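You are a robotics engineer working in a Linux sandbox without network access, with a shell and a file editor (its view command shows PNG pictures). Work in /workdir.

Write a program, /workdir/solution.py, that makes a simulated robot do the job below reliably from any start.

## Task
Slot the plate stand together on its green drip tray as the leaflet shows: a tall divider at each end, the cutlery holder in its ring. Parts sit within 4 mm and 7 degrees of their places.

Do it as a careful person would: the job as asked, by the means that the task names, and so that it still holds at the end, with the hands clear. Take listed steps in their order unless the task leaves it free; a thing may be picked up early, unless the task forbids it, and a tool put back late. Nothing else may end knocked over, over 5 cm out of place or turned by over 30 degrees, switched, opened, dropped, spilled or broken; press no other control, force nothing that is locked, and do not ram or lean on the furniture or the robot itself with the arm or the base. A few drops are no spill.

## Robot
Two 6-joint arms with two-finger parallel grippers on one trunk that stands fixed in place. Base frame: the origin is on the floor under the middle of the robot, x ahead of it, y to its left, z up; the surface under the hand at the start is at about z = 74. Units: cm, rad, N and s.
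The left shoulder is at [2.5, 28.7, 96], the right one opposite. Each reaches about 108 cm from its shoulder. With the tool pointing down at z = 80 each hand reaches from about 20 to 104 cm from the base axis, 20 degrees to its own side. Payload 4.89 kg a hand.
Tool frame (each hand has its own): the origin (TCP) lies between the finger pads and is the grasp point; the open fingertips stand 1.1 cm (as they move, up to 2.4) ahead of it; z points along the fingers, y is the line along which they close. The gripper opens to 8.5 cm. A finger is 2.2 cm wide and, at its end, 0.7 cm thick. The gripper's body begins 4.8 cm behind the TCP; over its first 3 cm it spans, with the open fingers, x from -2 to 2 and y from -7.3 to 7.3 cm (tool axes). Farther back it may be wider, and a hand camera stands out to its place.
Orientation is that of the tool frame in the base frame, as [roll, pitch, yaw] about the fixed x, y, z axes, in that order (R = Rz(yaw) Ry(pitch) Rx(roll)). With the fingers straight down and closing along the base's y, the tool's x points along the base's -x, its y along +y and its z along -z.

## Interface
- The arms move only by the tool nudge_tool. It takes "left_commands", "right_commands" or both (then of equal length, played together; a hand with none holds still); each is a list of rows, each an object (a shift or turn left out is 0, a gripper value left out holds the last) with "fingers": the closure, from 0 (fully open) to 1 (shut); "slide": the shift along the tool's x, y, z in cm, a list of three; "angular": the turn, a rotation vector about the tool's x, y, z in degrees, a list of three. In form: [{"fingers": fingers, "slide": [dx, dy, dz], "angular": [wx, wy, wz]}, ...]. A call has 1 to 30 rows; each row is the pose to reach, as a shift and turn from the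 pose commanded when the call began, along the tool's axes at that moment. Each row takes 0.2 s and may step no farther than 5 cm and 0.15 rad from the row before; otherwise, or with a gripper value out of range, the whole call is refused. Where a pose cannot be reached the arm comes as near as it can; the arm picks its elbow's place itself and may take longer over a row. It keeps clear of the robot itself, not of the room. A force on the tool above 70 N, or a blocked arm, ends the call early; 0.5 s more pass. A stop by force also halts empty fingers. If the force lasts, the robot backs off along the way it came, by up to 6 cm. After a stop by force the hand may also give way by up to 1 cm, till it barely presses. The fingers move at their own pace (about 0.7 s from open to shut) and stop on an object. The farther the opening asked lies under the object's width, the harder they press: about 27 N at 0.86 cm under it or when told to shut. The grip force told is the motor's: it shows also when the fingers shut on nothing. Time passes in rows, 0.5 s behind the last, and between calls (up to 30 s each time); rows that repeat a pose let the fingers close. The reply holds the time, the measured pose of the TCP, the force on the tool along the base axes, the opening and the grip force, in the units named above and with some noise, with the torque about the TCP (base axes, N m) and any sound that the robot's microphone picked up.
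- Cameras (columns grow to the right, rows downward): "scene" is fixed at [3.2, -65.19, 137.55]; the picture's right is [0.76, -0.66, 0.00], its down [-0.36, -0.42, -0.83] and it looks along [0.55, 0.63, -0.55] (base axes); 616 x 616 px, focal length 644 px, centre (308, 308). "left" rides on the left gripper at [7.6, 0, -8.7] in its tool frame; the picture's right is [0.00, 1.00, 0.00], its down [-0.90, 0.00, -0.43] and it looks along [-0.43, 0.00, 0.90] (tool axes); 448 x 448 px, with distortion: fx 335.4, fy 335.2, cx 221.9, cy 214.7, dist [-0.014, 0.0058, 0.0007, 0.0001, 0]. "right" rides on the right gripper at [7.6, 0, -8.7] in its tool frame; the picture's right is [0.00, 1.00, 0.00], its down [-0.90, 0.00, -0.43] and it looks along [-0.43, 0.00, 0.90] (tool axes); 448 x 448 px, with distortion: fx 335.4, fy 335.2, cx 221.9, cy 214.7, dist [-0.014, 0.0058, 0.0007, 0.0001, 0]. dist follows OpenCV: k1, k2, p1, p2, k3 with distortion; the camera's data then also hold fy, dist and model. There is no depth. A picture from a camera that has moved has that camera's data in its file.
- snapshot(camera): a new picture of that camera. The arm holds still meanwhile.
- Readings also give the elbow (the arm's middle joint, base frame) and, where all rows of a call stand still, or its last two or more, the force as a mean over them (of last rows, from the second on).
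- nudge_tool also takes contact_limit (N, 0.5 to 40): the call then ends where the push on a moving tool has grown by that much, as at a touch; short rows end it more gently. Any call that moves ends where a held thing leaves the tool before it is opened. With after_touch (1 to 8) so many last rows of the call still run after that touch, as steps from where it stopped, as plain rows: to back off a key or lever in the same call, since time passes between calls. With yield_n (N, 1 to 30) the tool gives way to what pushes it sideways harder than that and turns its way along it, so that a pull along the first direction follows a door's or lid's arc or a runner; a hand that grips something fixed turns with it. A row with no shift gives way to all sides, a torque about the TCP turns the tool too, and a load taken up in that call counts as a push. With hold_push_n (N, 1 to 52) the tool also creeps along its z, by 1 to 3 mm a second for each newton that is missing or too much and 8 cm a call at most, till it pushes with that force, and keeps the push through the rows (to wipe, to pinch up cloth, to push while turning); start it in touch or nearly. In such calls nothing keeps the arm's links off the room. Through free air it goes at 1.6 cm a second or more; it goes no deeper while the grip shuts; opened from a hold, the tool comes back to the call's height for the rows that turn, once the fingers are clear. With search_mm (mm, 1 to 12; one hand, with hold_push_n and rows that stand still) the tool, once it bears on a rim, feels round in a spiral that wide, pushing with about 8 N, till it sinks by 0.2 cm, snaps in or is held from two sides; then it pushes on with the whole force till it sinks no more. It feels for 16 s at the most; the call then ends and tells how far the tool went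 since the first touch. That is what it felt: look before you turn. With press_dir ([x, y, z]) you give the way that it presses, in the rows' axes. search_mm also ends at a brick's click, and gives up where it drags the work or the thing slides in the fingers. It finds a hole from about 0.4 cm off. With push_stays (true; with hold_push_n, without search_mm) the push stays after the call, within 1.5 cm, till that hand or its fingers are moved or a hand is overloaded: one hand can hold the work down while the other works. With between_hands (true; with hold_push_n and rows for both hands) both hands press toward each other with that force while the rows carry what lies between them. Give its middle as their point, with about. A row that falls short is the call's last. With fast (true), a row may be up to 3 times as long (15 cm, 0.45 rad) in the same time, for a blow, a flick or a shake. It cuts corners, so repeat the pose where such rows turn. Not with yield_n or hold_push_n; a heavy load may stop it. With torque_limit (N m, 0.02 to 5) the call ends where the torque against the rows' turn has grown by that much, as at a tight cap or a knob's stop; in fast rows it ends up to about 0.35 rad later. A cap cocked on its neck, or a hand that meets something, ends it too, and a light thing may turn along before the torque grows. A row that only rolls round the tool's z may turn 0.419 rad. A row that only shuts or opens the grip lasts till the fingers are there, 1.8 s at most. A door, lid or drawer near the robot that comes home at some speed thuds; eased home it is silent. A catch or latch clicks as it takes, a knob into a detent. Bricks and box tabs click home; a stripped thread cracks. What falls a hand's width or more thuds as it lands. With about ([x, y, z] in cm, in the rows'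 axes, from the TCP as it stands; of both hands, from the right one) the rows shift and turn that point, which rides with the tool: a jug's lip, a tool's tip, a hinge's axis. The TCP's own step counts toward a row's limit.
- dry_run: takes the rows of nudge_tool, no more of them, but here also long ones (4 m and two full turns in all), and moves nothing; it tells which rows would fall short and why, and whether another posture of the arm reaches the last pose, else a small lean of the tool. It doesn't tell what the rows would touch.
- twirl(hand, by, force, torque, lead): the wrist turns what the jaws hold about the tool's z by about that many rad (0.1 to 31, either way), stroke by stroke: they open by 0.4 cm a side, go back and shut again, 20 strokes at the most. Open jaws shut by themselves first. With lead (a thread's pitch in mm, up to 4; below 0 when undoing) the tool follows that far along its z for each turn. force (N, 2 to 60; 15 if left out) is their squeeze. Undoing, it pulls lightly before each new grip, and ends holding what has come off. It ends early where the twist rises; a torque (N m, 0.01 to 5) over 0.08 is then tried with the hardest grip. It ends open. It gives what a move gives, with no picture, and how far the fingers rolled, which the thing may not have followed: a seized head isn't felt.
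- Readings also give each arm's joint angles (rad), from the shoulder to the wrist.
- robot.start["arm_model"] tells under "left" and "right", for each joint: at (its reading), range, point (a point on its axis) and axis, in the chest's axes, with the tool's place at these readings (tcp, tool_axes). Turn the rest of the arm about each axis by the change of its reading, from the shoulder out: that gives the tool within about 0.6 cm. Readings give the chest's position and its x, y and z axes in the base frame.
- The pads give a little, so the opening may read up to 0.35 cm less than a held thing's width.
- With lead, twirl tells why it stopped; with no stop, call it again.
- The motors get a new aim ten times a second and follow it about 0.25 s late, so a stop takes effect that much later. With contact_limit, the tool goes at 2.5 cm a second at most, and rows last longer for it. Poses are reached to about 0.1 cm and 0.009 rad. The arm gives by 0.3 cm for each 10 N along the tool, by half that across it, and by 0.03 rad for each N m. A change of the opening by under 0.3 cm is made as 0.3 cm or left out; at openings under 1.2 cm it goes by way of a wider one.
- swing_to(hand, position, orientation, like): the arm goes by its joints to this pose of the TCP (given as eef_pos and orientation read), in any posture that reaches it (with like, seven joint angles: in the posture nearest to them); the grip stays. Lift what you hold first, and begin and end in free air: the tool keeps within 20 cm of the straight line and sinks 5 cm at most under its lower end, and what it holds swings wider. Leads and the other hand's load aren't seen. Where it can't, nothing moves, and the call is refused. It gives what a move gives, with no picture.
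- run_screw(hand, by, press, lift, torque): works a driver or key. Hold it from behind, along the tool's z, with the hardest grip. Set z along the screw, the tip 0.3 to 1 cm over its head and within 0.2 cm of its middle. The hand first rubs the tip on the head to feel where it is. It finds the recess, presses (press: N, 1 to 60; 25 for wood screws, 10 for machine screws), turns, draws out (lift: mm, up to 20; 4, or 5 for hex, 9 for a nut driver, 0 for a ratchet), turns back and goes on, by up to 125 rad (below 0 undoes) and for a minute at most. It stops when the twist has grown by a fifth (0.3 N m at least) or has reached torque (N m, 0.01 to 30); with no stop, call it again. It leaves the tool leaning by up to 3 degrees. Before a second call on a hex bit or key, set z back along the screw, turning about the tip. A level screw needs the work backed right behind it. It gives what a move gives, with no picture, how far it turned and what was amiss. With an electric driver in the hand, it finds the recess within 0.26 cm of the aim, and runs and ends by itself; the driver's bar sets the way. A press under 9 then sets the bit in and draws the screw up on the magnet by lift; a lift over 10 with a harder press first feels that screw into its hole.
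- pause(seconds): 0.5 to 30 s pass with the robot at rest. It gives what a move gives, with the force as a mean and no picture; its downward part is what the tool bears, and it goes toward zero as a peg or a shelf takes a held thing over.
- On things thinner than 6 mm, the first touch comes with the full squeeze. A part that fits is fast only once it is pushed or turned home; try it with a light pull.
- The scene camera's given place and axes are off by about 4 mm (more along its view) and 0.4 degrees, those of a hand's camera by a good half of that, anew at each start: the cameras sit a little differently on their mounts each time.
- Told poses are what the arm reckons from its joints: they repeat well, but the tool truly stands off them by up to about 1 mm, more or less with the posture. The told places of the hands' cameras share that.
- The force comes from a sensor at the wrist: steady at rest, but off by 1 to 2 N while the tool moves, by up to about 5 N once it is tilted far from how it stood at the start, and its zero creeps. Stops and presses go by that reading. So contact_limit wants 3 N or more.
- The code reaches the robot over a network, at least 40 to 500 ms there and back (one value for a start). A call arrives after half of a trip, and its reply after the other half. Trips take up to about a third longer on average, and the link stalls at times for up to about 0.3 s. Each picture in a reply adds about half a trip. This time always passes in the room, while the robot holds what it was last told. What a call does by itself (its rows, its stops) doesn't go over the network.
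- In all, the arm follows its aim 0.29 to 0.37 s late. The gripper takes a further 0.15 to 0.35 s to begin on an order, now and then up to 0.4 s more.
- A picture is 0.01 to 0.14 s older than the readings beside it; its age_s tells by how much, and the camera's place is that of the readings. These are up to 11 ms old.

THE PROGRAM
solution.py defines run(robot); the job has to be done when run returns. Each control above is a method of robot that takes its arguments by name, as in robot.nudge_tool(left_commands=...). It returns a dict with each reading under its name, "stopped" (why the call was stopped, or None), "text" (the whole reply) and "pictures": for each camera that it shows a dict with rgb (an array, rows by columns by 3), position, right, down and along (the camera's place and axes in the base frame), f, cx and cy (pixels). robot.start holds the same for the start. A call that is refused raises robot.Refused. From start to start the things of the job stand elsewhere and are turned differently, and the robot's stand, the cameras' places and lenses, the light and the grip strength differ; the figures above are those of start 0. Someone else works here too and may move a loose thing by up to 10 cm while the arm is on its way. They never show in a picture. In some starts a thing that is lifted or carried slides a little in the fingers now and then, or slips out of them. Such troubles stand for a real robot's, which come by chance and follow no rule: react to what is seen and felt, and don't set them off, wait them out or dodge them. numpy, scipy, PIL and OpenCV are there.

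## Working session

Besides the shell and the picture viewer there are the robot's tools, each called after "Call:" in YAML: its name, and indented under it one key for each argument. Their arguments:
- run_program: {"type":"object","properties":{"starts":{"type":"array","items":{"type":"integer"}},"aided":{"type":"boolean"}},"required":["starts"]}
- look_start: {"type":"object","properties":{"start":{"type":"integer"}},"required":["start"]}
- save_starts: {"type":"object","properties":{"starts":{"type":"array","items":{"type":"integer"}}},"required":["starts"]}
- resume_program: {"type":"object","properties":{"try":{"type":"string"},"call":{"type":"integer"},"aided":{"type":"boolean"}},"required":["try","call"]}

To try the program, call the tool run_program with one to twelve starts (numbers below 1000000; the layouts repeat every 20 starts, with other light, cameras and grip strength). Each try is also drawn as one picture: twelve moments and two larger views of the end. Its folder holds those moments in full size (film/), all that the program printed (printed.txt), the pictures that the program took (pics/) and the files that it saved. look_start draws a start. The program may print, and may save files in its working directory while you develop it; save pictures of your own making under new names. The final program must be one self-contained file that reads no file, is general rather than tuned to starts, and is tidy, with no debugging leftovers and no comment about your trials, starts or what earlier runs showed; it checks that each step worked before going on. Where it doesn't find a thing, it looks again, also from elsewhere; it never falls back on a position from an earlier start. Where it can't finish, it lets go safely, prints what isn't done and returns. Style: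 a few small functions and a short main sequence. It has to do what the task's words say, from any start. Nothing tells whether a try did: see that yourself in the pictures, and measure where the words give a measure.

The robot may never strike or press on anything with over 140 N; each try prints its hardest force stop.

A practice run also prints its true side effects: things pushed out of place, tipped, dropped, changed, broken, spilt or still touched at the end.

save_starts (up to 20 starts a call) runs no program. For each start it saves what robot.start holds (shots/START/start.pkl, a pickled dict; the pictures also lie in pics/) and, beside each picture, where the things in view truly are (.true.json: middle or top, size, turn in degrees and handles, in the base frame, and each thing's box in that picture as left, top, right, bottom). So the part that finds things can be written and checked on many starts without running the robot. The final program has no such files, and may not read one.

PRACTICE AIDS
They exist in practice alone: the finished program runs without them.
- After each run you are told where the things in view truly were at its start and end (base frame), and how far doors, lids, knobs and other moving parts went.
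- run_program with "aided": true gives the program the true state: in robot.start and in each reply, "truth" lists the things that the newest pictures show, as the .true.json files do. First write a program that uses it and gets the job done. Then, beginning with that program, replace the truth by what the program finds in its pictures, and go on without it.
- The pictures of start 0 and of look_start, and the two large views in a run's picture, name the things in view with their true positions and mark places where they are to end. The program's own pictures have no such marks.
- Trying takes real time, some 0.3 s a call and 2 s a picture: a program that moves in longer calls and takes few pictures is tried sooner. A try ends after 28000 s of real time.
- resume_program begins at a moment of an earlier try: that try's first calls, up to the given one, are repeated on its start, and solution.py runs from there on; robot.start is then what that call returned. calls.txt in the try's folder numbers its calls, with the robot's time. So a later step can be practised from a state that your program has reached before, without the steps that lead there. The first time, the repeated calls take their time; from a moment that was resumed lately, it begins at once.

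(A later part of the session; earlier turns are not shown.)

```bash
cd /workdir && cat src/c_vision.py src/d_arm.py
```

```text
# ---------------------------------------------------------------- seeing

GRAIN = 3.0
FAINT = 3.0  # the contrast, in grains, of an edge that is half believed
CLEAR = 4.0
ANYHOW = [1, 1, 1, 10, 10, 10]  # how far a guessed pose may be off, in shift and turn
SLID = [1, 1, 0.02, 0.1, 0.1, 3]
IN_HAND = [0.5, 0.03, 1, 0.3, 10, 0.3]
Sighting = namedtuple('Sighting', 'evidence share pose')


def edge_tensor(image):
    """Each pixel's structure tensor (xx, xy, yy), without soft shadows and in units of the picture's grain."""
    grey = image.mean(2, keepdims=True)
    def tensor(blur):
        dx, dy = (cv2.Scharr(cv2.GaussianBlur(2 * image - grey, (0, 0), blur), -1, *order) for order in ((1, 0), (0, 1)))
        return np.dstack([(dx * dx).sum(2), (dx * dy).sum(2), (dy * dy).sum(2)])
    fine, soft = tensor(0.9), tensor(2.5)
    sharpness = 1 - np.sqrt((soft[..., 0] + soft[..., 2]) / (fine[..., 0] + fine[..., 2] + 1e-3))
    fine *= (sharpness.clip(min=0) ** 2 / (cv2.GaussianBlur(grey, (0, 0), 4) + 25))[..., None]
    return fine / max(np.median(fine[..., 0] + fine[..., 2]), GRAIN)


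class View:
    """One picture: its edge strengths and the pose of the camera that took it."""

    def __init__(self, picture, arm, hands):
        self.picture, self.arm, self.hands = picture, arm, hands
        self.told = np.vstack([np.c_[picture['right'], picture['down'], picture['along'], picture['position']], HERE[3]])
        self.tensor = edge_tensor(picture['rgb'].astype(np.float32))

    @property
    def pose(self):
        return inv(self.arm.site) @ self.told @ self.arm.mount

    def rays(self, pixels):
        """The directions, in the camera's frame, that show at the pixels."""
        lens = [[self.picture['f'], 0, self.picture['cx']], [0, self.picture['fy'], self.picture['cy']], [0, 0, 1]]
        flat = cv2.undistortPoints(pixels[:, None].astype(float), np.array(lens), np.array(self.picture['dist']))
        return np.c_[flat[:, 0], np.ones(len(pixels))]

    def pixels(self, points):
        """Pixels of points that are given in the camera's frame."""
        k1, k2, p1, p2, k3 = self.picture['dist']
        x, y = np.moveaxis((points[..., :2] / points[..., 2:].clip(min=0.5)).clip(-2, 2), -1, 0)
        r = x * x + y * y
        gain = 1 + r * (k1 + r * (k2 + r * k3))
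        x, y = x * gain + 2 * p1 * x * y + p2 * (r + 2 * x * x), y * gain + 2 * p2 * x * y + p1 * (r + 2 * y * y)
        return np.stack([self.picture['cx'] + self.picture['f'] * x, self.picture['cy'] + self.picture['fy'] * y], -1)

    def strength(self, pixels, normals):
        """How strong an edge with the given normals is at the pixels (points by offsets)."""
        xx, xy, yy = np.moveaxis(cv2.remap(self.tensor, pixels.astype(np.float32), None, cv2.INTER_CUBIC), -1, 0)
        a, b = normals[:, :1], normals[:, 1:]
        across = a * a * xx + 2 * a * b * xy + b * b * yy
        return np.sqrt(np.maximum(across - 2 * (xx + yy - across), 0))

    def visible(self, points, solids):
        camera = self.pose
        pixels = self.pixels(apply(inv(camera), points))
        seen = ((pixels > 4) & (pixels < np.array(self.tensor.shape[1::-1]) - 5)).all(1)
        for margin, group in ((-0.04, solids), (0.15, self.hands)):
            for shape, place in group:
                into = inv(place)
                seen[seen] = ~shape.hides(apply(into, points[seen]), (into @ camera)[:3, 3], margin)
        return seen

    def edges(self, solids, others):
        """The visible edge points of the solids, and their directions."""
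        found = []
        for shape, place in solids:
            points, tangents = shape.edges((inv(place) @ self.pose)[:3, 3])
            found.append(np.c_[apply(place, points), tangents @ place[:3, :3].T])
        found = np.vstack(found)
        found = found[self.visible(found[:, :3], [*solids, *others])]
        return found[:, :3], found[:, 3:]

    def match(self, into_camera, points, tangents, reach):
        """For each edge point: its pixel, its normal, the way to the best edge near it, and a weight."""
        local = apply(into_camera, points)
        pixels = self.pixels(local)
        along = self.pixels(local + 0.01 * tangents @ into_camera[:3, :3].T) - pixels
        normals = unit(along) @ [[0, 1], [-1, 0]]
        offsets = np.arange(-2.5 * reach - 0.5, 2.5 * reach + 0.6, 0.5)
        profile = self.strength(pixels[:, None] + offsets[:, None] * normals[:, None], normals)
        left, middle, right = profile[:, :-2], profile[:, 1:-1], profile[:, 2:]
        worth = (middle > left) * (middle >= right) * middle ** 2 / (middle ** 2 + FAINT ** 2)
        best = np.arange(len(points)), (worth * np.exp(-0.5 * (offsets[1:-1] / reach) ** 2)).argmax(1)
        way = offsets[1:-1][best[1]] + 0.25 * (right - left)[best] / np.maximum((2 * middle - left - right)[best], 1e-6)
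        size = np.minimum(norm(along, axis=1) * local[:, 2] / self.picture['f'] * 100, 1)
        return pixels, normals, way.clip(-3 * reach, 3 * reach), worth[best], size


def fit(views, edges, into_camera, spread, reaches):
    """The parameters of into_camera(view, parameters) that lay each view's edges on those of its picture."""
    values = np.zeros(len(spread))
    for reach in reaches:
        normal = np.diag(1 / np.square(spread))
        pull = -normal @ values
        for view, (points, tangents) in zip(views, edges):
            if len(points):
                pixels, normals, way, worth, size = view.match(into_camera(view, values), points, tangents, reach)
                moved = [view.pixels(apply(into_camera(view, values + step), points)) for step in np.eye(len(values)) * 1e-3]
                slopes = ((np.array(moved) - pixels) * normals).sum(2) * 1e3
                weights = worth * size / (reach ** 2 + way ** 2)
                normal = normal + slopes * weights @ slopes.T
                pull = pull + slopes @ (weights * way)
        values = values + np.linalg.solve(normal, pull)
    return values


def support(views, edges):
    """The share of the edges that the pictures bear out, and how many edge points were in sight."""
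    total = count = 0
    for view, (points, tangents) in zip(views, edges):
        if len(points):
            _, _, way, worth, size = view.match(inv(view.pose), points, tangents, 1)
            total, count = total + (size * worth * np.exp(-0.5 * way ** 2)).sum(), count + size.sum()
    return total / max(count, 1), count


def refine(shape, guess, views, others, spread, frame=None):
    """Fits a part to the views, starting from a guess that may be off by the spread, along the frame's axes."""
    frame = pose(apply(guess, shape.middle[None])[0]) if frame is None else frame
    for reaches in ((5, 5, 4, 3, 3), (2, 2, 1.5, 1, 1)):
        edges = [view.edges([(shape, guess)], others) for view in views]
        def motion(values):
            return frame @ pose(values[:3], values[3:]) @ inv(frame)
        guess = motion(fit(views, edges, lambda view, values: inv(view.pose) @ motion(values), spread, reaches)) @ guess
    share, count = support(views, [view.edges([(shape, guess)], others) for view in views])
    return Sighting(count * (share - 0.3), share, guess)


def best_of(sightings):
    """The pose that the pictures bear out best, or None if they bear out none."""
    best = max(sightings, key=lambda sighting: sighting.evidence, default=None)
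    return best.pose if best and best.share > 0.5 and best.evidence > 8 else None


def calibrate(arm, views, parts):
    """Fits the tray's place and the camera's seat on the hand to an arm's views; tells if they agree."""
    for reaches in ((9, 9, 7, 7, 5, 5), (4, 4, 4, 3, 3, 3), (2, 2, 2, 1.5, 1, 1, 1)):
        def corrected(values):
            return arm.site @ pose(values[:3], values[3:6]), arm.mount @ pose(values[6:9], values[9:])
        def into_camera(view, values):
            site, mount = corrected(values)
            return inv(view.told @ mount) @ site
        edges = [view.edges(LANDMARKS + parts, FIXTURES) for view in views]
        spread = [1, 1, 0.1, 0.01, 0.01, 2, 0.2, 0.2, 0.5, 0.1, 0.1, 0.1]
        arm.site, arm.mount = corrected(fit(views, edges, into_camera, spread, reaches))
    return support(views, [view.edges(LANDMARKS, FIXTURES + parts) for view in views])[0] > 0.45


def green_tray(view):
    """The tray's pose in the base frame, from its colour; None if the view doesn't show all of it."""
    red, green, blue = np.moveaxis(cv2.GaussianBlur(view.picture['rgb'].astype(float), (0, 0), 1.5), -1, 0)
    labels, count = ndimage.label((green > 1.35 * red + 4) & (green > 1.08 * blue + 3))
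    for label in 1 + np.flatnonzero(np.bincount(labels.ravel())[1:] > 2000):
        rays = view.rays(np.argwhere(labels == label)[:, ::-1]) @ view.told[:3, :3].T
        spots = view.told[:3, 3] + rays * ((BOARD_HEIGHT + 1.4 - view.told[2, 3]) / rays[:, 2:])
        middle, size, heading = cv2.minAreaRect(spots[:, :2].astype(np.float32))
        if abs(max(size) - 35) < 2 and abs(min(size) - 17.5) < 2:
            site = pose([*middle, BOARD_HEIGHT], [0, 0, heading + 90 * (size[0] < size[1])])
            ring, tangents = RING.edges(None)
            def ring_shows(site):
                return view.match(inv(view.told) @ site, ring, tangents, 4)[3].mean()
            return max(site, site @ pose(turn=[0, 0, 180]), key=ring_shows)


def stray_edges(view, solids):
    """The edges in a view that no known solid explains: their pixels, and the planes in which they lie."""
    xx, xy, yy = np.moveaxis(view.tensor, -1, 0)
    angle, contrast = np.arctan2(2 * xy, xx - yy) / 2, np.hypot(2 * xy, xx - yy) ** 0.5
    pixels = np.argwhere(contrast > CLEAR)[:, ::-1]
    normals = np.c_[np.cos(angle[contrast > CLEAR]), np.sin(angle[contrast > CLEAR])]
    around = (pixels[:, None] + normals[:, None] * [[-1], [0], [1]]).astype(np.float32)
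    crest = np.vstack([cv2.remap(contrast, chunk, None, cv2.INTER_LINEAR) for chunk in np.array_split(around, 8)])
    known = np.zeros(contrast.shape, np.uint8)
    points, tangents = view.edges(solids[:-2], solids[-2:])
    dashes = view.pixels(apply(inv(view.pose), points[:, None] + tangents[:, None] * [[-0.35], [0.35]]))
    cv2.polylines(known, np.round(dashes).astype(np.int32), False, 1, 2)
    keep = (crest.argmax(1) == 1) & (known[pixels[:, 1], pixels[:, 0]] == 0)
    pixels, normals = pixels[keep], normals[keep]
    rays, beside = (view.rays(p) @ view.pose[:3, :3].T for p in (pixels, pixels + normals @ [[0, 1], [-1, 0]]))
    free = view.visible(view.pose[:3, 3] + 25 * rays, [])
    return pixels[free], rays[free], unit(np.cross(rays, beside))[free]


def edge_cloud(views, solids):
    """Points and directions in space on which the stray edges of several views agree."""
    strays = [stray_edges(view, solids) for view in views]
    maps = []
    for view, (pixels, _, planes) in zip(views, strays):
        index = np.full(view.tensor.shape[1::-1], -1)
        index[tuple(pixels.T)] = np.arange(len(pixels))
        distance, nearest = ndimage.distance_transform_edt(index < 0, return_indices=True)
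        maps.append(planes[index[tuple(nearest)]] * np.exp(-(distance / 1.8) ** 2)[..., None])
    cloud = []
    for view, (_, rays, _) in zip(views, strays):
        eye, rays = view.pose[:3, 3], rays[rays[:, 2] < -0.3][::2, None]
        points = eye + rays * (np.arange(-1.2, 17, 0.12)[:, None] - eye[2]) / rays[..., 2:]
        planes = []
        for other, planes_at in zip(views, maps):
            pixels = np.round(other.pixels(apply(inv(other.pose), points))).astype(int)
            planes.append(planes_at[tuple(np.moveaxis(pixels.clip(0, np.array(planes_at.shape[:2]) - 1), -1, 0))])
        planes = np.stack(planes, 2)
        votes = np.square(planes).sum((2, 3))
        likely = votes > 2.4
        spread, axes = np.linalg.eigh(planes[likely].swapaxes(1, 2) @ planes[likely])
        score, directions = np.zeros(votes.shape), np.zeros(points.shape)
        score[likely], directions[likely] = votes[likely] - 60 * spread[:, 0], axes[..., 0]
        best = np.arange(len(score)), score.argmax(1)
        cloud.append(np.c_[points[best], directions[best]][score[best] > 2.4])
    cloud = np.vstack(cloud)
    cloud = cloud[(clearance(cloud[:, :3], solids) > 0.3) & (np.abs(cloud[:, :2]) < [60, 35]).all(1)]
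    return cloud[:, :3], cloud[:, 3:]


def proposals(shape, points, directions, count=12):
    """Poses that lay much of the part's outline on the cloud, each drawn from a pair of its points."""
    if len(points) < 20:
        return []
    corner, cell = np.array([-62, -37, -3]), 0.25
    near = np.zeros((496, 296, 88), np.float32)
    near[tuple(((points - corner) / cell).astype(int).T)] = 1
    near = ndimage.gaussian_filter(ndimage.maximum_filter(near, 2), 1).clip(max=0.3)
    first, second = np.random.default_rng(0).integers(len(points), size=(2, 30000))
    span = points[second] - points[first]
    normal = np.cross(directions[first], span)
    good = (norm(normal, axis=1) > 2.5) & (norm(span, axis=1) < 14) & (np.abs((unit(normal) * directions[second]).sum(1)) < 0.15)
    def frames(origins, along, normals):
        matrices = np.tile(HERE, (len(origins), 1, 1))
        matrices[:, :3] = np.stack([along, np.cross(normals, along), normals, origins], -1)
        return matrices
    pairs = frames(points[first], directions[first], unit(normal))[good][:1500]
    up = np.tile([0, 0, 1], (len(shape.rims), 1))
    anchors = np.vstack([frames(shape.rims, sign * shape.tangents, up) for sign in both(1)])
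    anchors = anchors[::len(up) // 2] if shape.radius else anchors
    partners = apply(anchors[None], apply(inv(pairs), points[second][good][:1500, None])[:, None])[:, :, 0]
    pair, anchor = np.nonzero(np.abs(shape.distance(partners * [1, 1, 0] + [0, 0, shape.middle[2]]) + 0.1) < 0.15) \
        if not shape.radius else np.nonzero(np.abs(norm(partners[..., :2], axis=-1) - shape.radius) < 0.3)
    poses = pairs[pair] @ inv(anchors)[anchor]
    def worth(batch):
        cells = ((apply(batch, shape.rims[::2]) - corner) / cell).astype(int).clip(0, np.array(near.shape) - 1)
        return near[tuple(np.moveaxis(cells, -1, 0))].sum(1)
    poses = poses[np.argsort(-np.concatenate([worth(batch) for batch in np.array_split(poses, 20)]))]
    chosen = []
    for place in poses[:2000]:
        if len(chosen) < count and all(not alike(shape, place, other, 1, 12) for other in chosen):
            chosen.append(place)
    return chosen


@lru_cache(None)
def symmetries(shape):
    turns = [[0, 0, angle] for angle in range(0, 360, 15)] if shape.radius else [[0, 0, 0], [0, 180, 0]]
    return np.array([pose(turn=turn) for turn in turns])


def alike(shape, first, second, distance, angle):
    """Whether two poses of a part agree within a distance and an angle."""
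    way = inv(first) @ second
    cosine = way[2, 2] if shape.radius else (np.trace(way @ symmetries(shape), axis1=1, axis2=2).max() - 2) / 2
    return norm(apply(way, shape.middle[None]) - shape.middle) < distance and cosine > np.cos(np.radians(angle))


def mouth_up(place, views, others):
    """The holder's pose with its open end where the views show the holes of its inner wall."""
    def grain(height):
        disc = apply(place, np.c_[np.vstack([circle(0, 0, r) for r in (0.6, 1.2, 1.8)]), np.full(108, height)])
        values = [view.tensor[tuple(view.pixels(apply(inv(view.pose), disc[view.visible(disc, [*others, (HOLDER, place)])]))
                                    .astype(int).T[::-1])] for view in views]
        values = np.vstack(values)
        return np.mean(values[:, 0] + values[:, 2] > FAINT ** 2) if len(values) > 50 else 0.25
    return place if grain(9.6) > grain(-0.1) else place @ pose([0, 0, 9.5], [180, 0, 0])


def detect(shape, guesses, views, others):
    """The pose in which a part rests among the other solids, from the guesses and the views' stray edges."""
    sightings = [refine(shape, guess, views, others, ANYHOW)
                 for guess in [*guesses, *proposals(shape, *edge_cloud(views, others))]]
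    place = best_of(s for s in sightings if -0.35 < clearance(apply(s.pose, shape.skin), others).min() < 0.4)
    return mouth_up(place, views, others) if shape is HOLDER and place is not None else place


# ---------------------------------------------------------------- moving


class Trouble(Exception):
    """A step didn't work out; it may on another try."""


class Part:
    """A loose part: where it was last known, whether that is in doubt, and the arm and grasp that hold it."""

    def __init__(self, shape, place, doubtful=False):
        self.shape, self.pose, self.doubtful, self.arm, self.grasp = shape, place, doubtful, None, None


class Arm:
    """One arm, steered in the tray's frame."""

    def __init__(self, robot, side):
        self.robot, self.side, self.sign = robot, side, 1 if side == 'left' else -1
        self.shoulder = np.add(robot.start['chest position'], robot.start['arm_model'][side]['point'][0])
        self.site, self.mount, self.load, self.other = pose([0, 0, BOARD_HEIGHT]), HERE, None, None
        self.read(robot.start)
        self.aim = self.told

    def read(self, reply):
        turn = Rotation.from_euler('xyz', reply[self.side + '_orientation']).as_rotvec(degrees=True)
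        self.told, self.gap = pose(reply[self.side + '_eef_pos'], turn), reply[self.side + '_finger_gap']
        if self.load:
            self.load.pose = self.pose @ inv(self.load.grasp.pose)

    @property
    def pose(self):
        return inv(self.site) @ self.told

    def solids(self, at=None):
        at = self.pose if at is None else at
        return [(shape, at @ place) for shape, place in gripper(round(min(self.gap, WIDE_OPEN), 1))]

    def look(self):
        picture = self.robot.snapshot(camera=self.side)['pictures'][self.side]
        return View(picture, self, self.solids()[:2] + self.other.solids())

    def rows(self, goal, step):
        way = inv(self.aim) @ self.site @ goal
        shift, turn = way[:3, 3], turn_of(way)
        count = int(max(norm(shift) / step, norm(turn) / 8)) + 1
        return [dict(slide=(shift * share).tolist(), angular=(turn * share).tolist())
                for share in np.linspace(0, 1, min(count, 29) + 1)[1:]]

    def send(self, rows, **guard):
        """Plays the rows, and raises Trouble if either hand has lost its load."""
        reply = self.robot.nudge_tool(**{self.side + '_commands': rows}, **guard)
        for arm in (self, self.other):
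            arm.read(reply)
        if reply['stopped']:
            self.aim = self.told
        for arm in (self, self.other):
            if arm.load and abs(arm.gap - arm.load.grasp.width) > 0.45:
                part, self.aim = arm.unload(), self.told
                raise Trouble(f'the {NAMES[part.shape]} slipped out of the {arm.side} hand')
        return not reply['stopped']

    def unload(self):
        part, self.load = self.load, None
        part.arm, part.doubtful = None, True
        return part

    def grip(self, gap):
        return self.send([dict(fingers=1 - gap / WIDE_OPEN)])

    def move(self, goal, gap=None, step=4, **guard):
        """Goes straight to the goal; tells whether the hand got there."""
        rows = [row if gap is None else row | dict(fingers=1 - gap / WIDE_OPEN) for row in self.rows(goal, step)]
        freely = self.send(rows + rows[-1:], **guard)
        distance, angle = apart(goal, self.pose)
        self.aim = self.site @ goal if freely and distance < 0.08 and angle < 0.6 else self.told
        return freely and distance < 0.5 and angle < 3

    def go(self, goal, **how):
        if not self.move(goal, **how):
            raise Trouble(f'the {self.side} hand was held up on its way')

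    def settle(self, goal):
        if apart(goal, self.pose)[0] > 0.06:
            self.go(goal)

    def reaches(self, goals):
        reply = self.robot.dry_run(**{self.side + '_commands': [self.rows(goal, 400)[-1] for goal in goals]})
        return not any('fall short' in key for key in reply)

    def strain(self, tools):
        """How awkward the tool poses are for this arm: stretched, tilted or twisted; infinite if hopeless."""
        tools = self.site @ tools
        ahead = tools[..., :3, 2]
        wrist = tools[..., :3, 3] - 24 * ahead - self.shoulder
        stretch, tilt = norm(wrist, axis=-1), np.arccos(-ahead[..., 2].clip(-1, 1))
        heading = np.arctan2(-tools[..., 1, 0] - tools[..., 0, 1], tools[..., 1, 1] - tools[..., 0, 0])
        twist = np.abs((heading - np.arctan2(wrist[..., 1], wrist[..., 0]) + np.pi) % (2 * np.pi) - np.pi)
        cost = 0.01 * stretch + 0.3 * np.maximum(stretch - 86, 0) + tilt * (0.6 + 0.6 * tilt) + 0.1 * twist ** 2
        return np.where((stretch < 90) & (tilt < 1.7) & (twist < 2.7), cost, np.inf)
```

```bash
cd /workdir && cat src/e_plan.py src/f_job.py
```

```text
# ---------------------------------------------------------------- choosing grasps and ways

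Grasp = namedtuple('Grasp', 'pose width opening cost')  # the pose is the tool's, in the part's frame

# Where a plate that lies flat can be pinched by its edges: x, y, direction of closing, width, opening.
PINCHES = {RAIL: [(x, 2.2, 90, 4.4, 5.6) for x in (-9, -6, -3, 3, 6, 9)],
           LOW: [(x, 3.73, 90, 7.45, 8.5) for x in both(2.5)],
           TALL: []}
BY_NOTCH = [(x, 0.45, 0, 2.45, 2.85) for x in both(6.275)] + [(0, 0.45, 0, 7.9, 8.3)]


def face_grasps(shape):
    width, tip = 2 * shape.high[2], fingertip(1)
    pad = np.array([[x, 0, tip - z] for x in (-0.8, 0, 0.8) for z in np.arange(0.2, 3.75, 0.37)])
    spots = list(product(1.5 * np.arange(-7, 8), np.arange(shape.high[1] - 1.6, 0.6, -0.5), [0]))
    for lean in (0, *both(8), *both(16), *both(25), *both(35), *both(48), *range(60, 301, 20)):
        tools = np.tile(standing(0, 0, 0, lean) @ pose([0, 0, -tip]), (len(spots), 1, 1))
        tools[:, :3, 3] += spots
        cover = (shape.distance(apply(tools, pad)) < 0).mean(1)
        shallow = shape.distance(apply(tools, np.array([[0, 0, tip - 4.8]])))[:, 0] > 0
        for tool, share in zip(tools[shallow & (cover > 0.35)], cover[shallow & (cover > 0.35)]):
            lever = apply(tool, pad).mean(0) - shape.middle
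            yield Grasp(tool, width, width + 0.9, 3 * (1 - share) + 0.35 * abs(lever[0]) + 0.1 * norm(lever))


def edge_grasps(shape):
    for (x, y, direction, width, opening), flip, lean, depth in product(
            PINCHES[shape] + BY_NOTCH * (shape is not RAIL), (90, -90), (0, *both(15)), (0.4, 0.6, 1.2)):
        if width + 1 < opening or depth < 1:
            tool = pose([x, y, shape.high[2] - depth], [0, 0, direction + flip]) @ pose(turn=[0, 180 + lean, 0])
            cost = 5 - depth + 0.15 * norm(shape.middle - [x, y, 0]) + 0.05 * abs(lean) + 0.3 / (opening - width)
            yield Grasp(tool @ pose([0, 0, -fingertip(width)]), width, opening, cost)


@lru_cache(None)
def grasps(shape):
    if shape is not HOLDER:
        return [*face_grasps(shape), *edge_grasps(shape)]
    return [Grasp(pose([0, 0, height], [0, 180 + lean, 0]), 5.8, WIDE_OPEN, 0.2 * abs(height - 4.5))
            for height in (2.5, 4.5, 6.5, 7.5) for lean in range(-165, 181, 15)]


def tool_poses(arm, shape, grasp, places):
    """The tool poses at which the grasp holds the part in any of the (pose, cost) places, cheapest first."""
    tools = (np.array([place for place, _ in places])[:, None] @ symmetries(shape) @ grasp.pose).reshape(-1, 4, 4)
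    costs = arm.strain(tools) + np.repeat([cost for _, cost in places], len(symmetries(shape)))
    return [(costs[i], tools[i]) for i in np.argsort(costs) if costs[i] < np.inf]


def has_room(tool, gap, solids, extra=0):
    points, needs = hand_points(gap)
    return all((clearance(apply(tool, points), [solid], 1.5 + extra) >= needs + extra).all() for solid in solids)


def first_free(options, gap, solids):
    return next(((cost, tool) for cost, tool in options if has_room(tool, gap, solids)), (np.inf, None))


def backed(tool, distance):
    return tool @ pose([0, 0, -distance])


def plan(shape, start, places, arms, solids, in_the_way=()):
    """The best arm and tool pose to take a part at start so that it can be brought to one of the places."""
    options = []
    for arm, grasp in product(arms, grasps(shape)):
        picks = tool_poses(arm, shape, grasp, [(start, 0)])
        drops = picks and tool_poses(arm, shape, grasp, places)
        if drops:
            options.append((grasp.cost + picks[0][0] + drops[0][0], arm, grasp, picks, drops))
    best, choice = np.inf, None
    for bound, arm, grasp, picks, drops in sorted(options, key=lambda option: option[0]):
        if bound >= best:
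            break
        pick_cost, pick = first_free(picks, grasp.opening, [(shape, start), *in_the_way, *solids])
        drop_cost, drop = first_free(drops if pick is not None else [], grasp.opening, solids)
        cost = grasp.cost + pick_cost + drop_cost
        if cost < best and arm.reaches([backed(pick, 7), pick, raised(pick, 12), raised(drop, 10), drop]):
            best, choice = cost, (arm, grasp._replace(pose=inv(start) @ pick))
    return choice


def seat_places(shape, seat):
    """A seat, and the heights from which a part slides home in it where the hand has no room to follow."""
    return [(raised(seat, rise), 0.3 * rise) for rise in np.arange(0, SEAT_DEPTH[shape] - 0.75, 0.4)]


def meeting_places(shape):
    """Poses in free air in which one hand can pass a part to the other."""
    upright = [pose(turn=[0, 0, 0])] if shape is HOLDER else [standing(0, 0, 0, 90), standing(0, 0, 0, 0)]
    return [(pose([0, -10, 22], [0, lean, 0]) @ base @ pose(-shape.middle), 0)
            for lean in (*both(45), *both(70), *both(90), *both(20)) for base in upright]


def sweep(start, goal, spacing):
    way = inv(start) @ goal
    shift, turn = way[:3, 3], turn_of(way)
    count = int((norm(shift) + 0.2 * norm(turn)) / spacing) + 2
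    return np.array([start @ pose(shift * share, turn * share) for share in np.linspace(0, 1, count)])


def route(start, goal, body, solids):
    """The lowest way up, across and down on which the body (points in the tool frame) stays clear."""
    for height in np.arange(min(start[2, 3], goal[2, 3]), 60, 0.8):
        ends = [raised(end, max(height - end[2, 3], 0)) for end in (start, goal)]
        if all(clearance(apply(tool, body), solids, 1.7).min() > 1.6 for tool in sweep(*ends, 2)):
            return ends
    raise Trouble('no clear way was found')


# ---------------------------------------------------------------- the job


class Job:
    def __init__(self, robot):
        self.arms = self.left, self.right = Arm(robot, 'left'), Arm(robot, 'right')
        self.left.other, self.right.other = self.right, self.left
        self.parts = []

    def placed(self, without=None):
        return [(part.shape, part.pose) for part in self.parts if part is not without and not part.doubtful]

    def scenery(self, without=None):
        return self.placed(without) + LANDMARKS + FIXTURES

    def obstacles(self, without=None):
        return self.scenery(without) + [LEAFLET_SPACE]

    # Getting about

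    def travel(self, arm, goal, gap=None, descend=True):
        """Takes a hand and its load to the goal, or over it, clear of everything known."""
        body = hand_points(round(min(arm.gap, WIDE_OPEN), 1))[0][::3]
        if arm.load:
            body = np.vstack([body, apply(inv(arm.load.grasp.pose), arm.load.shape.rims)])
        elif gap is not None:
            body = np.vstack([body, hand_points(gap)[0][::3]])
        unknown = [(BOARD, pose([0, 0, 15]))] * any(part.doubtful for part in self.parts)
        up, over = route(arm.pose, goal, body, self.obstacles(arm.load) + arm.other.solids() + unknown)
        for stop, opening in ((up, None), (over, gap), (goal if descend else over, gap)):
            if apart(arm.pose, stop) > (0.1, 0) or apart(arm.pose, stop)[1] > 1 or (opening and abs(arm.gap - opening) > 0.3):
                arm.go(stop, gap=opening, step=2.5 if arm.load else 4)

    def park(self, arm):
        tray = arm.site[:3, 3]
        self.travel(arm, inv(arm.site) @ pose([48, tray[1] + 48 * arm.sign, 106], [0, 180, 0]), WIDE_OPEN)

    def aim_camera(self, arm, target, heading, slant, distance):
        """Points a hand camera at the target, if it can; the heading counts from straight ahead, inward."""
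        camera = pose(apply(arm.site, np.array([target]))[0], [0, 0, -arm.sign * heading]) @ pose(turn=[0, 180 - slant, 0])
        tool = inv(arm.site) @ camera @ pose([-3, 0, -distance], [0, 0, 90]) @ inv(CAMERA)
        if apart(arm.pose, tool) < (0.2, 0):
            return True
        if arm.strain(tool) < np.inf and has_room(tool, WIDE_OPEN, self.obstacles() + arm.other.solids(), 2) \
                and arm.reaches([tool]):
            self.travel(arm, tool, WIDE_OPEN)
            return True
        return False

    def views_of(self, arm, target, count, distance=38):
        """Pictures of the target from several sides."""
        self.park(arm.other)
        views = []
        for heading, slant in ((-60, 35), (-10, 48), (0, 12), (40, 48), (100, 32), (60, 25), (15, 32), (-30, 52), (70, 52)):
            if len(views) < count and self.aim_camera(arm, target, heading, slant, distance):
                views.append(arm.look())
        return views

    def watch(self, arm, target):
        """Sets a free hand to look at what the other is doing."""
        if not any(self.aim_camera(arm, target, heading, slant, distance)
                   for distance in (36, 44) for heading, slant in ((55, 50), (35, 55), (75, 50), (55, 65))):
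            raise Trouble(f'the {arm.side} camera found no place to watch from')

    def nearer_arm(self, target):
        return min(self.arms, key=lambda arm: norm(apply(arm.site, np.array([target]))[0] - arm.shoulder))

    # Finding things

    def find_tray(self):
        for arm, side, ahead in [(self.right, y, x) for x in (52, 66) for y in (-8, -25, 8)] + [(self.left, 25, 58)]:
            for hand in self.arms:
                hand.site = pose([0, 0, BOARD_HEIGHT])
                hand.go(raised(hand.pose, max(30 - hand.pose[2, 3], 0)), gap=WIDE_OPEN)
            arm.other.go(pose([48, 50 * arm.other.sign, 32], [0, 180, 0]))
            arm.go(pose([ahead, side, 42], [0, 180, 0]))
            site = green_tray(arm.look())
            if site is not None:
                return site
        raise Trouble('the green tray was not found')

    def survey(self):
        """Finds the tray, sets both cameras right on it, and checks the racks."""
        site = self.find_tray()
        self.parts = self.parts or [Part(shape, place) for shape, place in RACKS] + [Part(HOLDER, pose([26, -12, 0]), True)]
        views = []
        for arm in self.arms:
            arm.site = site
        for arm in self.arms[::-1]:
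            middle = apply(inv(site), site[None, :3, 3] + [-5, 16 * arm.sign, 2])[0]
            own = self.views_of(arm, middle, 5, 40)
            if len(own) < 3 or not calibrate(arm, own, self.placed()):
                raise Trouble(f'the {arm.side} camera could not make out the tray')
            site = arm.other.site = arm.site if not views else arm.other.site
            views += own
        for part in self.parts:
            others = self.scenery(part)
            self.note(part, detect(HOLDER, [], views[:5], others) if part.doubtful and part.shape is HOLDER
                      else best_of([refine(part.shape, part.pose, views, others, SLID)]))

    def note(self, part, place):
        part.doubtful = place is None
        part.pose = part.pose if place is None else place

    def search(self, part):
        """Looks for a part from all sides: where it was last known, then all over the board."""
        last = apply(part.pose, part.shape.middle[None])[0] * [1, 1, 0]
        guesses = [place for shape, place in RACKS + SEATS if shape is part.shape and norm(place[:2, 3] - last[:2]) < 2]
        spots = sorted(([x, y, 0] for x in (-34, -12, 12, 34) for y in (-14, 6)), key=lambda spot: norm(spot - last))
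        for spot in np.array([last, *spots]) + [0, 0, 4]:
            arm = self.nearer_arm(spot)
            views = self.views_of(arm, spot, 6)
            if support(views, [view.edges(LANDMARKS, self.scenery()) for view in views])[0] < 0.35:
                return self.survey()
            self.note(part, detect(part.shape, guesses, views, self.scenery()))
            if not part.doubtful:
                return
        raise Trouble(f'a {NAMES[part.shape]} was not found')

    def check_grasp(self, part):
        """Measures with both cameras how the part really lies in the fingers."""
        arm = part.arm
        self.watch(arm.other, apply(part.pose, part.shape.middle[None])[0])
        views = [arm.look(), arm.other.look()]
        slips = [arm.pose @ pose([0, 0, slide], [0, turn, 0]) @ inv(arm.pose) for slide in (0, 1) for turn in (0, *both(14))]
        place = best_of(refine(part.shape, slip @ part.pose, views, self.scenery(part), IN_HAND, arm.pose) for slip in slips)
        if place is not None:
            part.pose, part.grasp = place, part.grasp._replace(pose=inv(place) @ arm.pose)

    # Handling parts

    def take(self, part, arm, grasp):
        """Grips a part where it lies or from the other hand, after a last look at it."""
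        giver = part.arm
        if not giver:
            self.park(arm.other)
        self.travel(arm, backed(part.pose @ grasp.pose, 7.5), grasp.opening)
        if not giver:
            seen = best_of([refine(part.shape, part.pose, [arm.look()], self.scenery(part), SLID)])
            still = seen is not None and alike(part.shape, part.pose, seen, 0.4, 3)
            self.note(part, seen if still else None)
            if not still:
                raise Trouble(f'the {NAMES[part.shape]} is not where it was')
        tool = part.pose @ grasp.pose
        arm.settle(backed(tool, 7.5))
        reached = arm.move(tool, step=0.5, contact_limit=6)
        if reached:
            arm.settle(tool)
        if not (reached and arm.grip(0) and abs(arm.gap - grasp.width) < 0.4):
            part.doubtful = not giver
            self.withdraw(arm, grasp)
            raise Trouble(f'the {NAMES[part.shape]} could not be gripped')
        passed, arm.load, part.arm, part.grasp = part.grasp, part, arm, grasp
        if giver:
            giver.load = None
            self.withdraw(giver, passed)
            self.park(giver)

    def withdraw(self, arm, grasp):
        arm.grip(grasp.opening)
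        arm.go(backed(arm.pose, 7.5), step=1.5)

    def lift(self, part):
        """Draws a gripped part out of what it rests in, along the freest line."""
        arm, solids = part.arm, self.scenery(part)
        body = np.vstack([apply(part.pose, part.shape.rims), apply(arm.pose, hand_points(round(arm.gap, 1))[0])])
        normal = part.pose[:3, 2]
        ways = unit(np.array([[0, 0, 1], [0, 0, 1.01] - normal * normal[2], -arm.pose[:3, 2]]))
        way = max(ways, key=lambda way: clearance(body + way * np.arange(1, 6)[:, None, None], solids, 0.3).min() + 0.3 * way[2])
        arm.go(pose(4 * way) @ arm.pose, step=0.5, contact_limit=15)

    def destination(self, part, places):
        """The best tool pose at which the hand, holding the part as it does, has it in one of the places."""
        options = tool_poses(part.arm, part.shape, part.grasp, places)
        return first_free(options, part.grasp.opening, self.obstacles(part))[1]

    def hand_over(self, part, seat):
        """Passes a part to the other hand, in a grasp that suits its seat."""
        giver, solids, places = part.arm, self.obstacles(part), seat_places(part.shape, seat)
        def taking(tool):
            return plan(part.shape, tool @ inv(part.grasp.pose), places, [giver.other], solids, giver.solids(tool))
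        self.park(giver.other)
        for _, tool in tool_poses(giver, part.shape, part.grasp, meeting_places(part.shape))[:12]:
            if has_room(tool, part.grasp.opening, solids, 2) and giver.reaches([tool]) and taking(tool):
                self.travel(giver, tool)
                self.check_grasp(part)
                choice = taking(giver.pose)
                if choice:
                    return self.take(part, *choice)
        raise Trouble(f'the {NAMES[part.shape]} could not be passed to the other hand')

    def insert(self, part, seat, offset):
        """Lowers a held part into its seat, lets go if it has entered, and looks where it came to rest."""
        arm, depth, places = part.arm, SEAT_DEPTH[part.shape], seat_places(part.shape, pose(offset) @ seat)
        self.travel(arm, raised(self.destination(part, places), depth + 2), descend=False)
        self.check_grasp(part)
        tool = self.destination(part, places)
        if tool is None:
            raise Trouble(f'the {NAMES[part.shape]} has turned in the fingers')
        rise = (tool @ inv(part.grasp.pose))[2, 3] - seat[2, 3]
        over = raised(tool, depth + 1.6 - rise)
        self.travel(arm, over)
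        arm.settle(over)
        arm.move(raised(tool, -0.2 * (rise < 0.1)), step=0.35, contact_limit=5)
        if part.pose[2, 3] - seat[2, 3] > depth - 0.5:
            arm.go(over, step=1)
            raise Trouble(f'the {NAMES[part.shape]} did not enter its seat')
        self.withdraw(arm, arm.unload().grasp)
        self.watch(arm.other, seat[:3, 3] + [0, 0, 4])
        views = [arm.look(), arm.other.look()]
        self.note(part, best_of(refine(part.shape, guess, views, self.scenery(part), ANYHOW) for guess in (seat, part.pose)))

    def seated(self, part, seats=SEATS):
        return not part.doubtful and not part.arm and any(
            shape is part.shape and alike(shape, seat, part.pose, 0.35, 5) for shape, seat in seats)

    def next_part(self, shape):
        """The part to go on with: one in hand, else one that has strayed, else the next in its rack."""
        loose = [part for part in self.parts if part.shape is shape and not self.seated(part)]
        return min(loose, key=lambda part: (not part.arm, self.seated(part, RACKS)))

    def install(self, shape, seat):
        """Fills one seat, trying again after slips and misses; tells whether it is filled."""
        for offset in [(0, 0, 0)] * 3 + [(0.15, 0.1, 0), (-0.15, -0.1, 0), (0, 0, 0), (0.1, -0.15, 0), (-0.1, 0.15, 0)] * 2:
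            try:
                for part in self.parts:
                    if part.doubtful:
                        self.search(part)
                if any(self.seated(part, [(shape, seat)]) for part in self.parts):
                    return True
                part, places = self.next_part(shape), seat_places(shape, seat)
                if not part.arm:
                    choice = plan(shape, part.pose, places, self.arms, self.obstacles(part)) \
                        or plan(shape, part.pose, meeting_places(shape), self.arms, self.obstacles(part))
                    if not choice:
                        return False
                    self.take(part, *choice)
                    self.lift(part)
                if self.destination(part, places) is None:
                    self.hand_over(part, seat)
                self.insert(part, seat, offset)
            except Trouble as trouble:
                print(f'{trouble}; trying again')
        return False


def run(robot):
    job = Job(robot)
    job.survey()
    for shape, seat in SEATS:
        if not job.install(shape, seat):
            print('Not done:', NAMES[shape])
            break
    for arm in job.arms:
        job.park(arm)
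```

```bash
cd /workdir && cat dev/build.sh dev/hooks.py dev/lib.py; ls dev runs
```

```text
#!/bin/bash
cd /workdir; cat src/*.py > solution.py
for f in "$@"; do cat dev/$f.py >> solution.py; done
python -c "import ast;ast.parse(open('/workdir/solution.py').read())"; wc -l solution.py


# ======== development hooks ========
import pickle as _pk, time as _tm, traceback as _tb
np.set_printoptions(precision=2, suppress=True, linewidth=200)
_log = open('log.txt', 'w')
_n = [0]
_state = {}
_print = print
def log(*a):
    _print(f'[{_n[0]} {_state.get("t", 0):.0f}s]', *a, file=_log, flush=True)
def print(*a):
    log('PRINT', *a); _print(*a)
def _fmt(T):
    return 'None' if T is None else f'{T[:3, 3]} {turn_of(T).round(0)}'
_SN = {RAIL: 'slotted rail', TALL: 'tall divider', LOW: 'low divider', HOLDER: 'cutlery holder'}
def _truth(shape, place):
    if place is None or not _state.get('truth'): return ''
    site = _state['job'].right.site
    c = apply(site @ place, shape.middle[None])[0]
    ts = [t for t in _state['truth'] if t['name'] == _SN[shape]]
    if not ts: return ''
    t = min(ts, key=lambda t: norm(t['centre'] - c))
    return f'ERR {c - t["centre"]} yaw {t["yaw"]} tilt {t["tilt"]}'
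class _Robot:
    def __init__(s, r): s.r, s.start, s.Refused = r, r.start, r.Refused
    def __getattr__(s, name):
        def call(**kw):
            rep = getattr(s.r, name)(**kw); _n[0] += 1
            if 'truth' in rep: _state['truth'] = rep['truth']
            _state['t'] = rep.get('t', _state.get('t', 0))
            if name == 'dry_run':
                for k, v in rep.items():
                    if 'short' in k: log('   dry', k[:5], v[:110])
            elif rep.get('stopped') or 'heard' in rep.get('text', ''):
                log('   stop', (rep['stopped'] or '')[:90], rep.get('left_wrist_force'), rep.get('right_wrist_force'), [l for l in rep['text'].split('\n') if l.startswith(('heard', 'stops so'))])
            return rep
        return call
def _wrap(cls, name, after=None, before=None):
    f = getattr(cls, name) if cls else globals()[name]
    def g(*a, **k):
        if before: before(*a, **k)
        t = _tm.process_time(); r = f(*a, **k)
        if after: after(r, _tm.process_time() - t, *a, **k)
        return r
    if cls: setattr(cls, name, g)
    else: globals()[name] = g
_shapes = {s: k for k, s in dict(RAIL=RAIL, TALL=TALL, LOW=LOW, HOLDER=HOLDER).items()}
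def _dump_view(v):
    return dict(picture=v.picture, site=v.arm.site, mount=v.arm.mount, side=v.arm.side, hands=v._hands, truth=v._truth, n=v._n)
def _after_look(v, dt, arm):
    v._hands, v._truth, v._n = [(a.pose, a.gap) for a in (arm, arm.other)], _state.get('truth'), _n[0]
_wrap(Arm, 'look', _after_look)
def _save(tag, shape, guesses, views, others, result):
    _pk.dump(dict(shape=_shapes[shape], guesses=guesses, views=[_dump_view(v) for v in views], others=[(_shapes[s], p) for s, p in others if s in _shapes], result=result), open(f'{tag}_{_n[0]:04d}.pkl', 'wb'))
def _after_detect(r, dt, shape, guesses, views, others):
    log('detect', NAMES[shape], len(views), 'views', _fmt(r), _truth(shape, r), f'{dt:.1f}s'); _save('detect', shape, guesses, views, others, r)
_wrap(None, 'detect', _after_detect)
def _after_refine(r, dt, shape, guess, views, others, spread, frame=None):
    _state.setdefault('refines', []).append((r, shape, guess, views, others))
_wrap(None, 'refine', _after_refine)
def _after_best(r, dt, sightings):
    rs = _state.pop('refines', [])
    if rs:
        s, shape, guess, views, others = max(rs, key=lambda x: (x[0].pose is r, x[0].evidence))
        log('   best', NAMES[shape], f'n={len(rs)} views={len(views)} ev={s.evidence:.0f} share={s.share:.2f}', 'moved', (s.pose - rs[0][2])[:3, 3], f'{apart(rs[0][2], s.pose)[1]:.1f}deg', _truth(shape, s.pose), '' if r is not None else 'REJECTED')
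        if len(views) < 3 and (r is None or s.share < 0.62 or SAVE_ALL): _save('fit', shape, [x[2] for x in rs], views, others, s.pose)
_wrap(None, 'best_of', _after_best)
_wrap(None, 'calibrate', lambda r, dt, arm, views, parts: log('calibrate', arm.side, len(views), r, _fmt(arm.site), turn_of(arm.site), arm.mount[:3, 3], turn_of(arm.mount)))
_wrap(None, 'plan', lambda r, dt, shape, start, *a: log('plan', NAMES[shape], None if not r else (r[0].side, 'w', float(r[1].width), 'tip', apply(r[1].pose, np.array([[0, 0, fingertip(r[1].width)]]))[0], 'z', (start @ r[1].pose)[:3, 2], 'x', (start @ r[1].pose)[:3, 0], round(float(r[1].cost), 2)), f'{dt:.1f}s'))
_wrap(Job, 'install', before=lambda job, shape, seat: log('=====', NAMES[shape], seat[:3, 3]))
_wrap(Job, 'withdraw', before=lambda job, arm, grasp: log('   withdraw', arm.side, 'part at', (arm.pose @ inv(grasp.pose))[:3, 3], 'gap', arm.gap))
_wrap(Job, '__init__', before=lambda job, robot: _state.update(job=job))
SAVE_ALL = False
_run = run
def run(robot):
    try:
        _run(_Robot(robot))
    except Exception:
        log(_tb.format_exc()); raise
    log('cpu', _tm.process_time())
import glob, pickle, sys, os
for f in sorted(glob.glob('/workdir/src/*.py')):
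    exec(compile(open(f).read(), f, 'exec'), globals())

def overlay(view, edges, scale=3, gain=1.4, color=(0,0,255), im=None):
    if im is None:
        im = cv2.resize(np.clip(view.picture['rgb'][..., ::-1]*gain,0,255).astype(np.uint8), None, fx=scale, fy=scale, interpolation=cv2.INTER_CUBIC)
    px = view.pixels(apply(inv(view.pose), edges))
    for p in px:
        cv2.circle(im, tuple(np.round(((p + 0.5) * scale - 0.5)*16).astype(int).tolist()), 14, color, -1, cv2.LINE_AA, 4)
    return im
def grid(ims, cols):
    ims=list(ims)
    while len(ims) % cols: ims.append(np.zeros_like(ims[0]))
    return np.vstack([np.hstack(ims[i:i+cols]) for i in range(0, len(ims), cols)])
dev:
aided2.py
base.py
base2.py
build.sh
calib.py
hooks.py
lib.py
mont.py
rect.py
stats.py

runs:
002_start1
003_start0
004_start0
005_start0
006_start0
007_start0
007_start1
007_start2
007_start3
007_start4
007_start5
007_start6
007_start7
008_start0
008_start1
008_start20
008_start21
008_start23
008_start24
008_start25
008_start26
008_start3
008_start33
008_start34
008_start7
009_start26
010_start0
010_start13
010_start2
010_start6
011_start5
```

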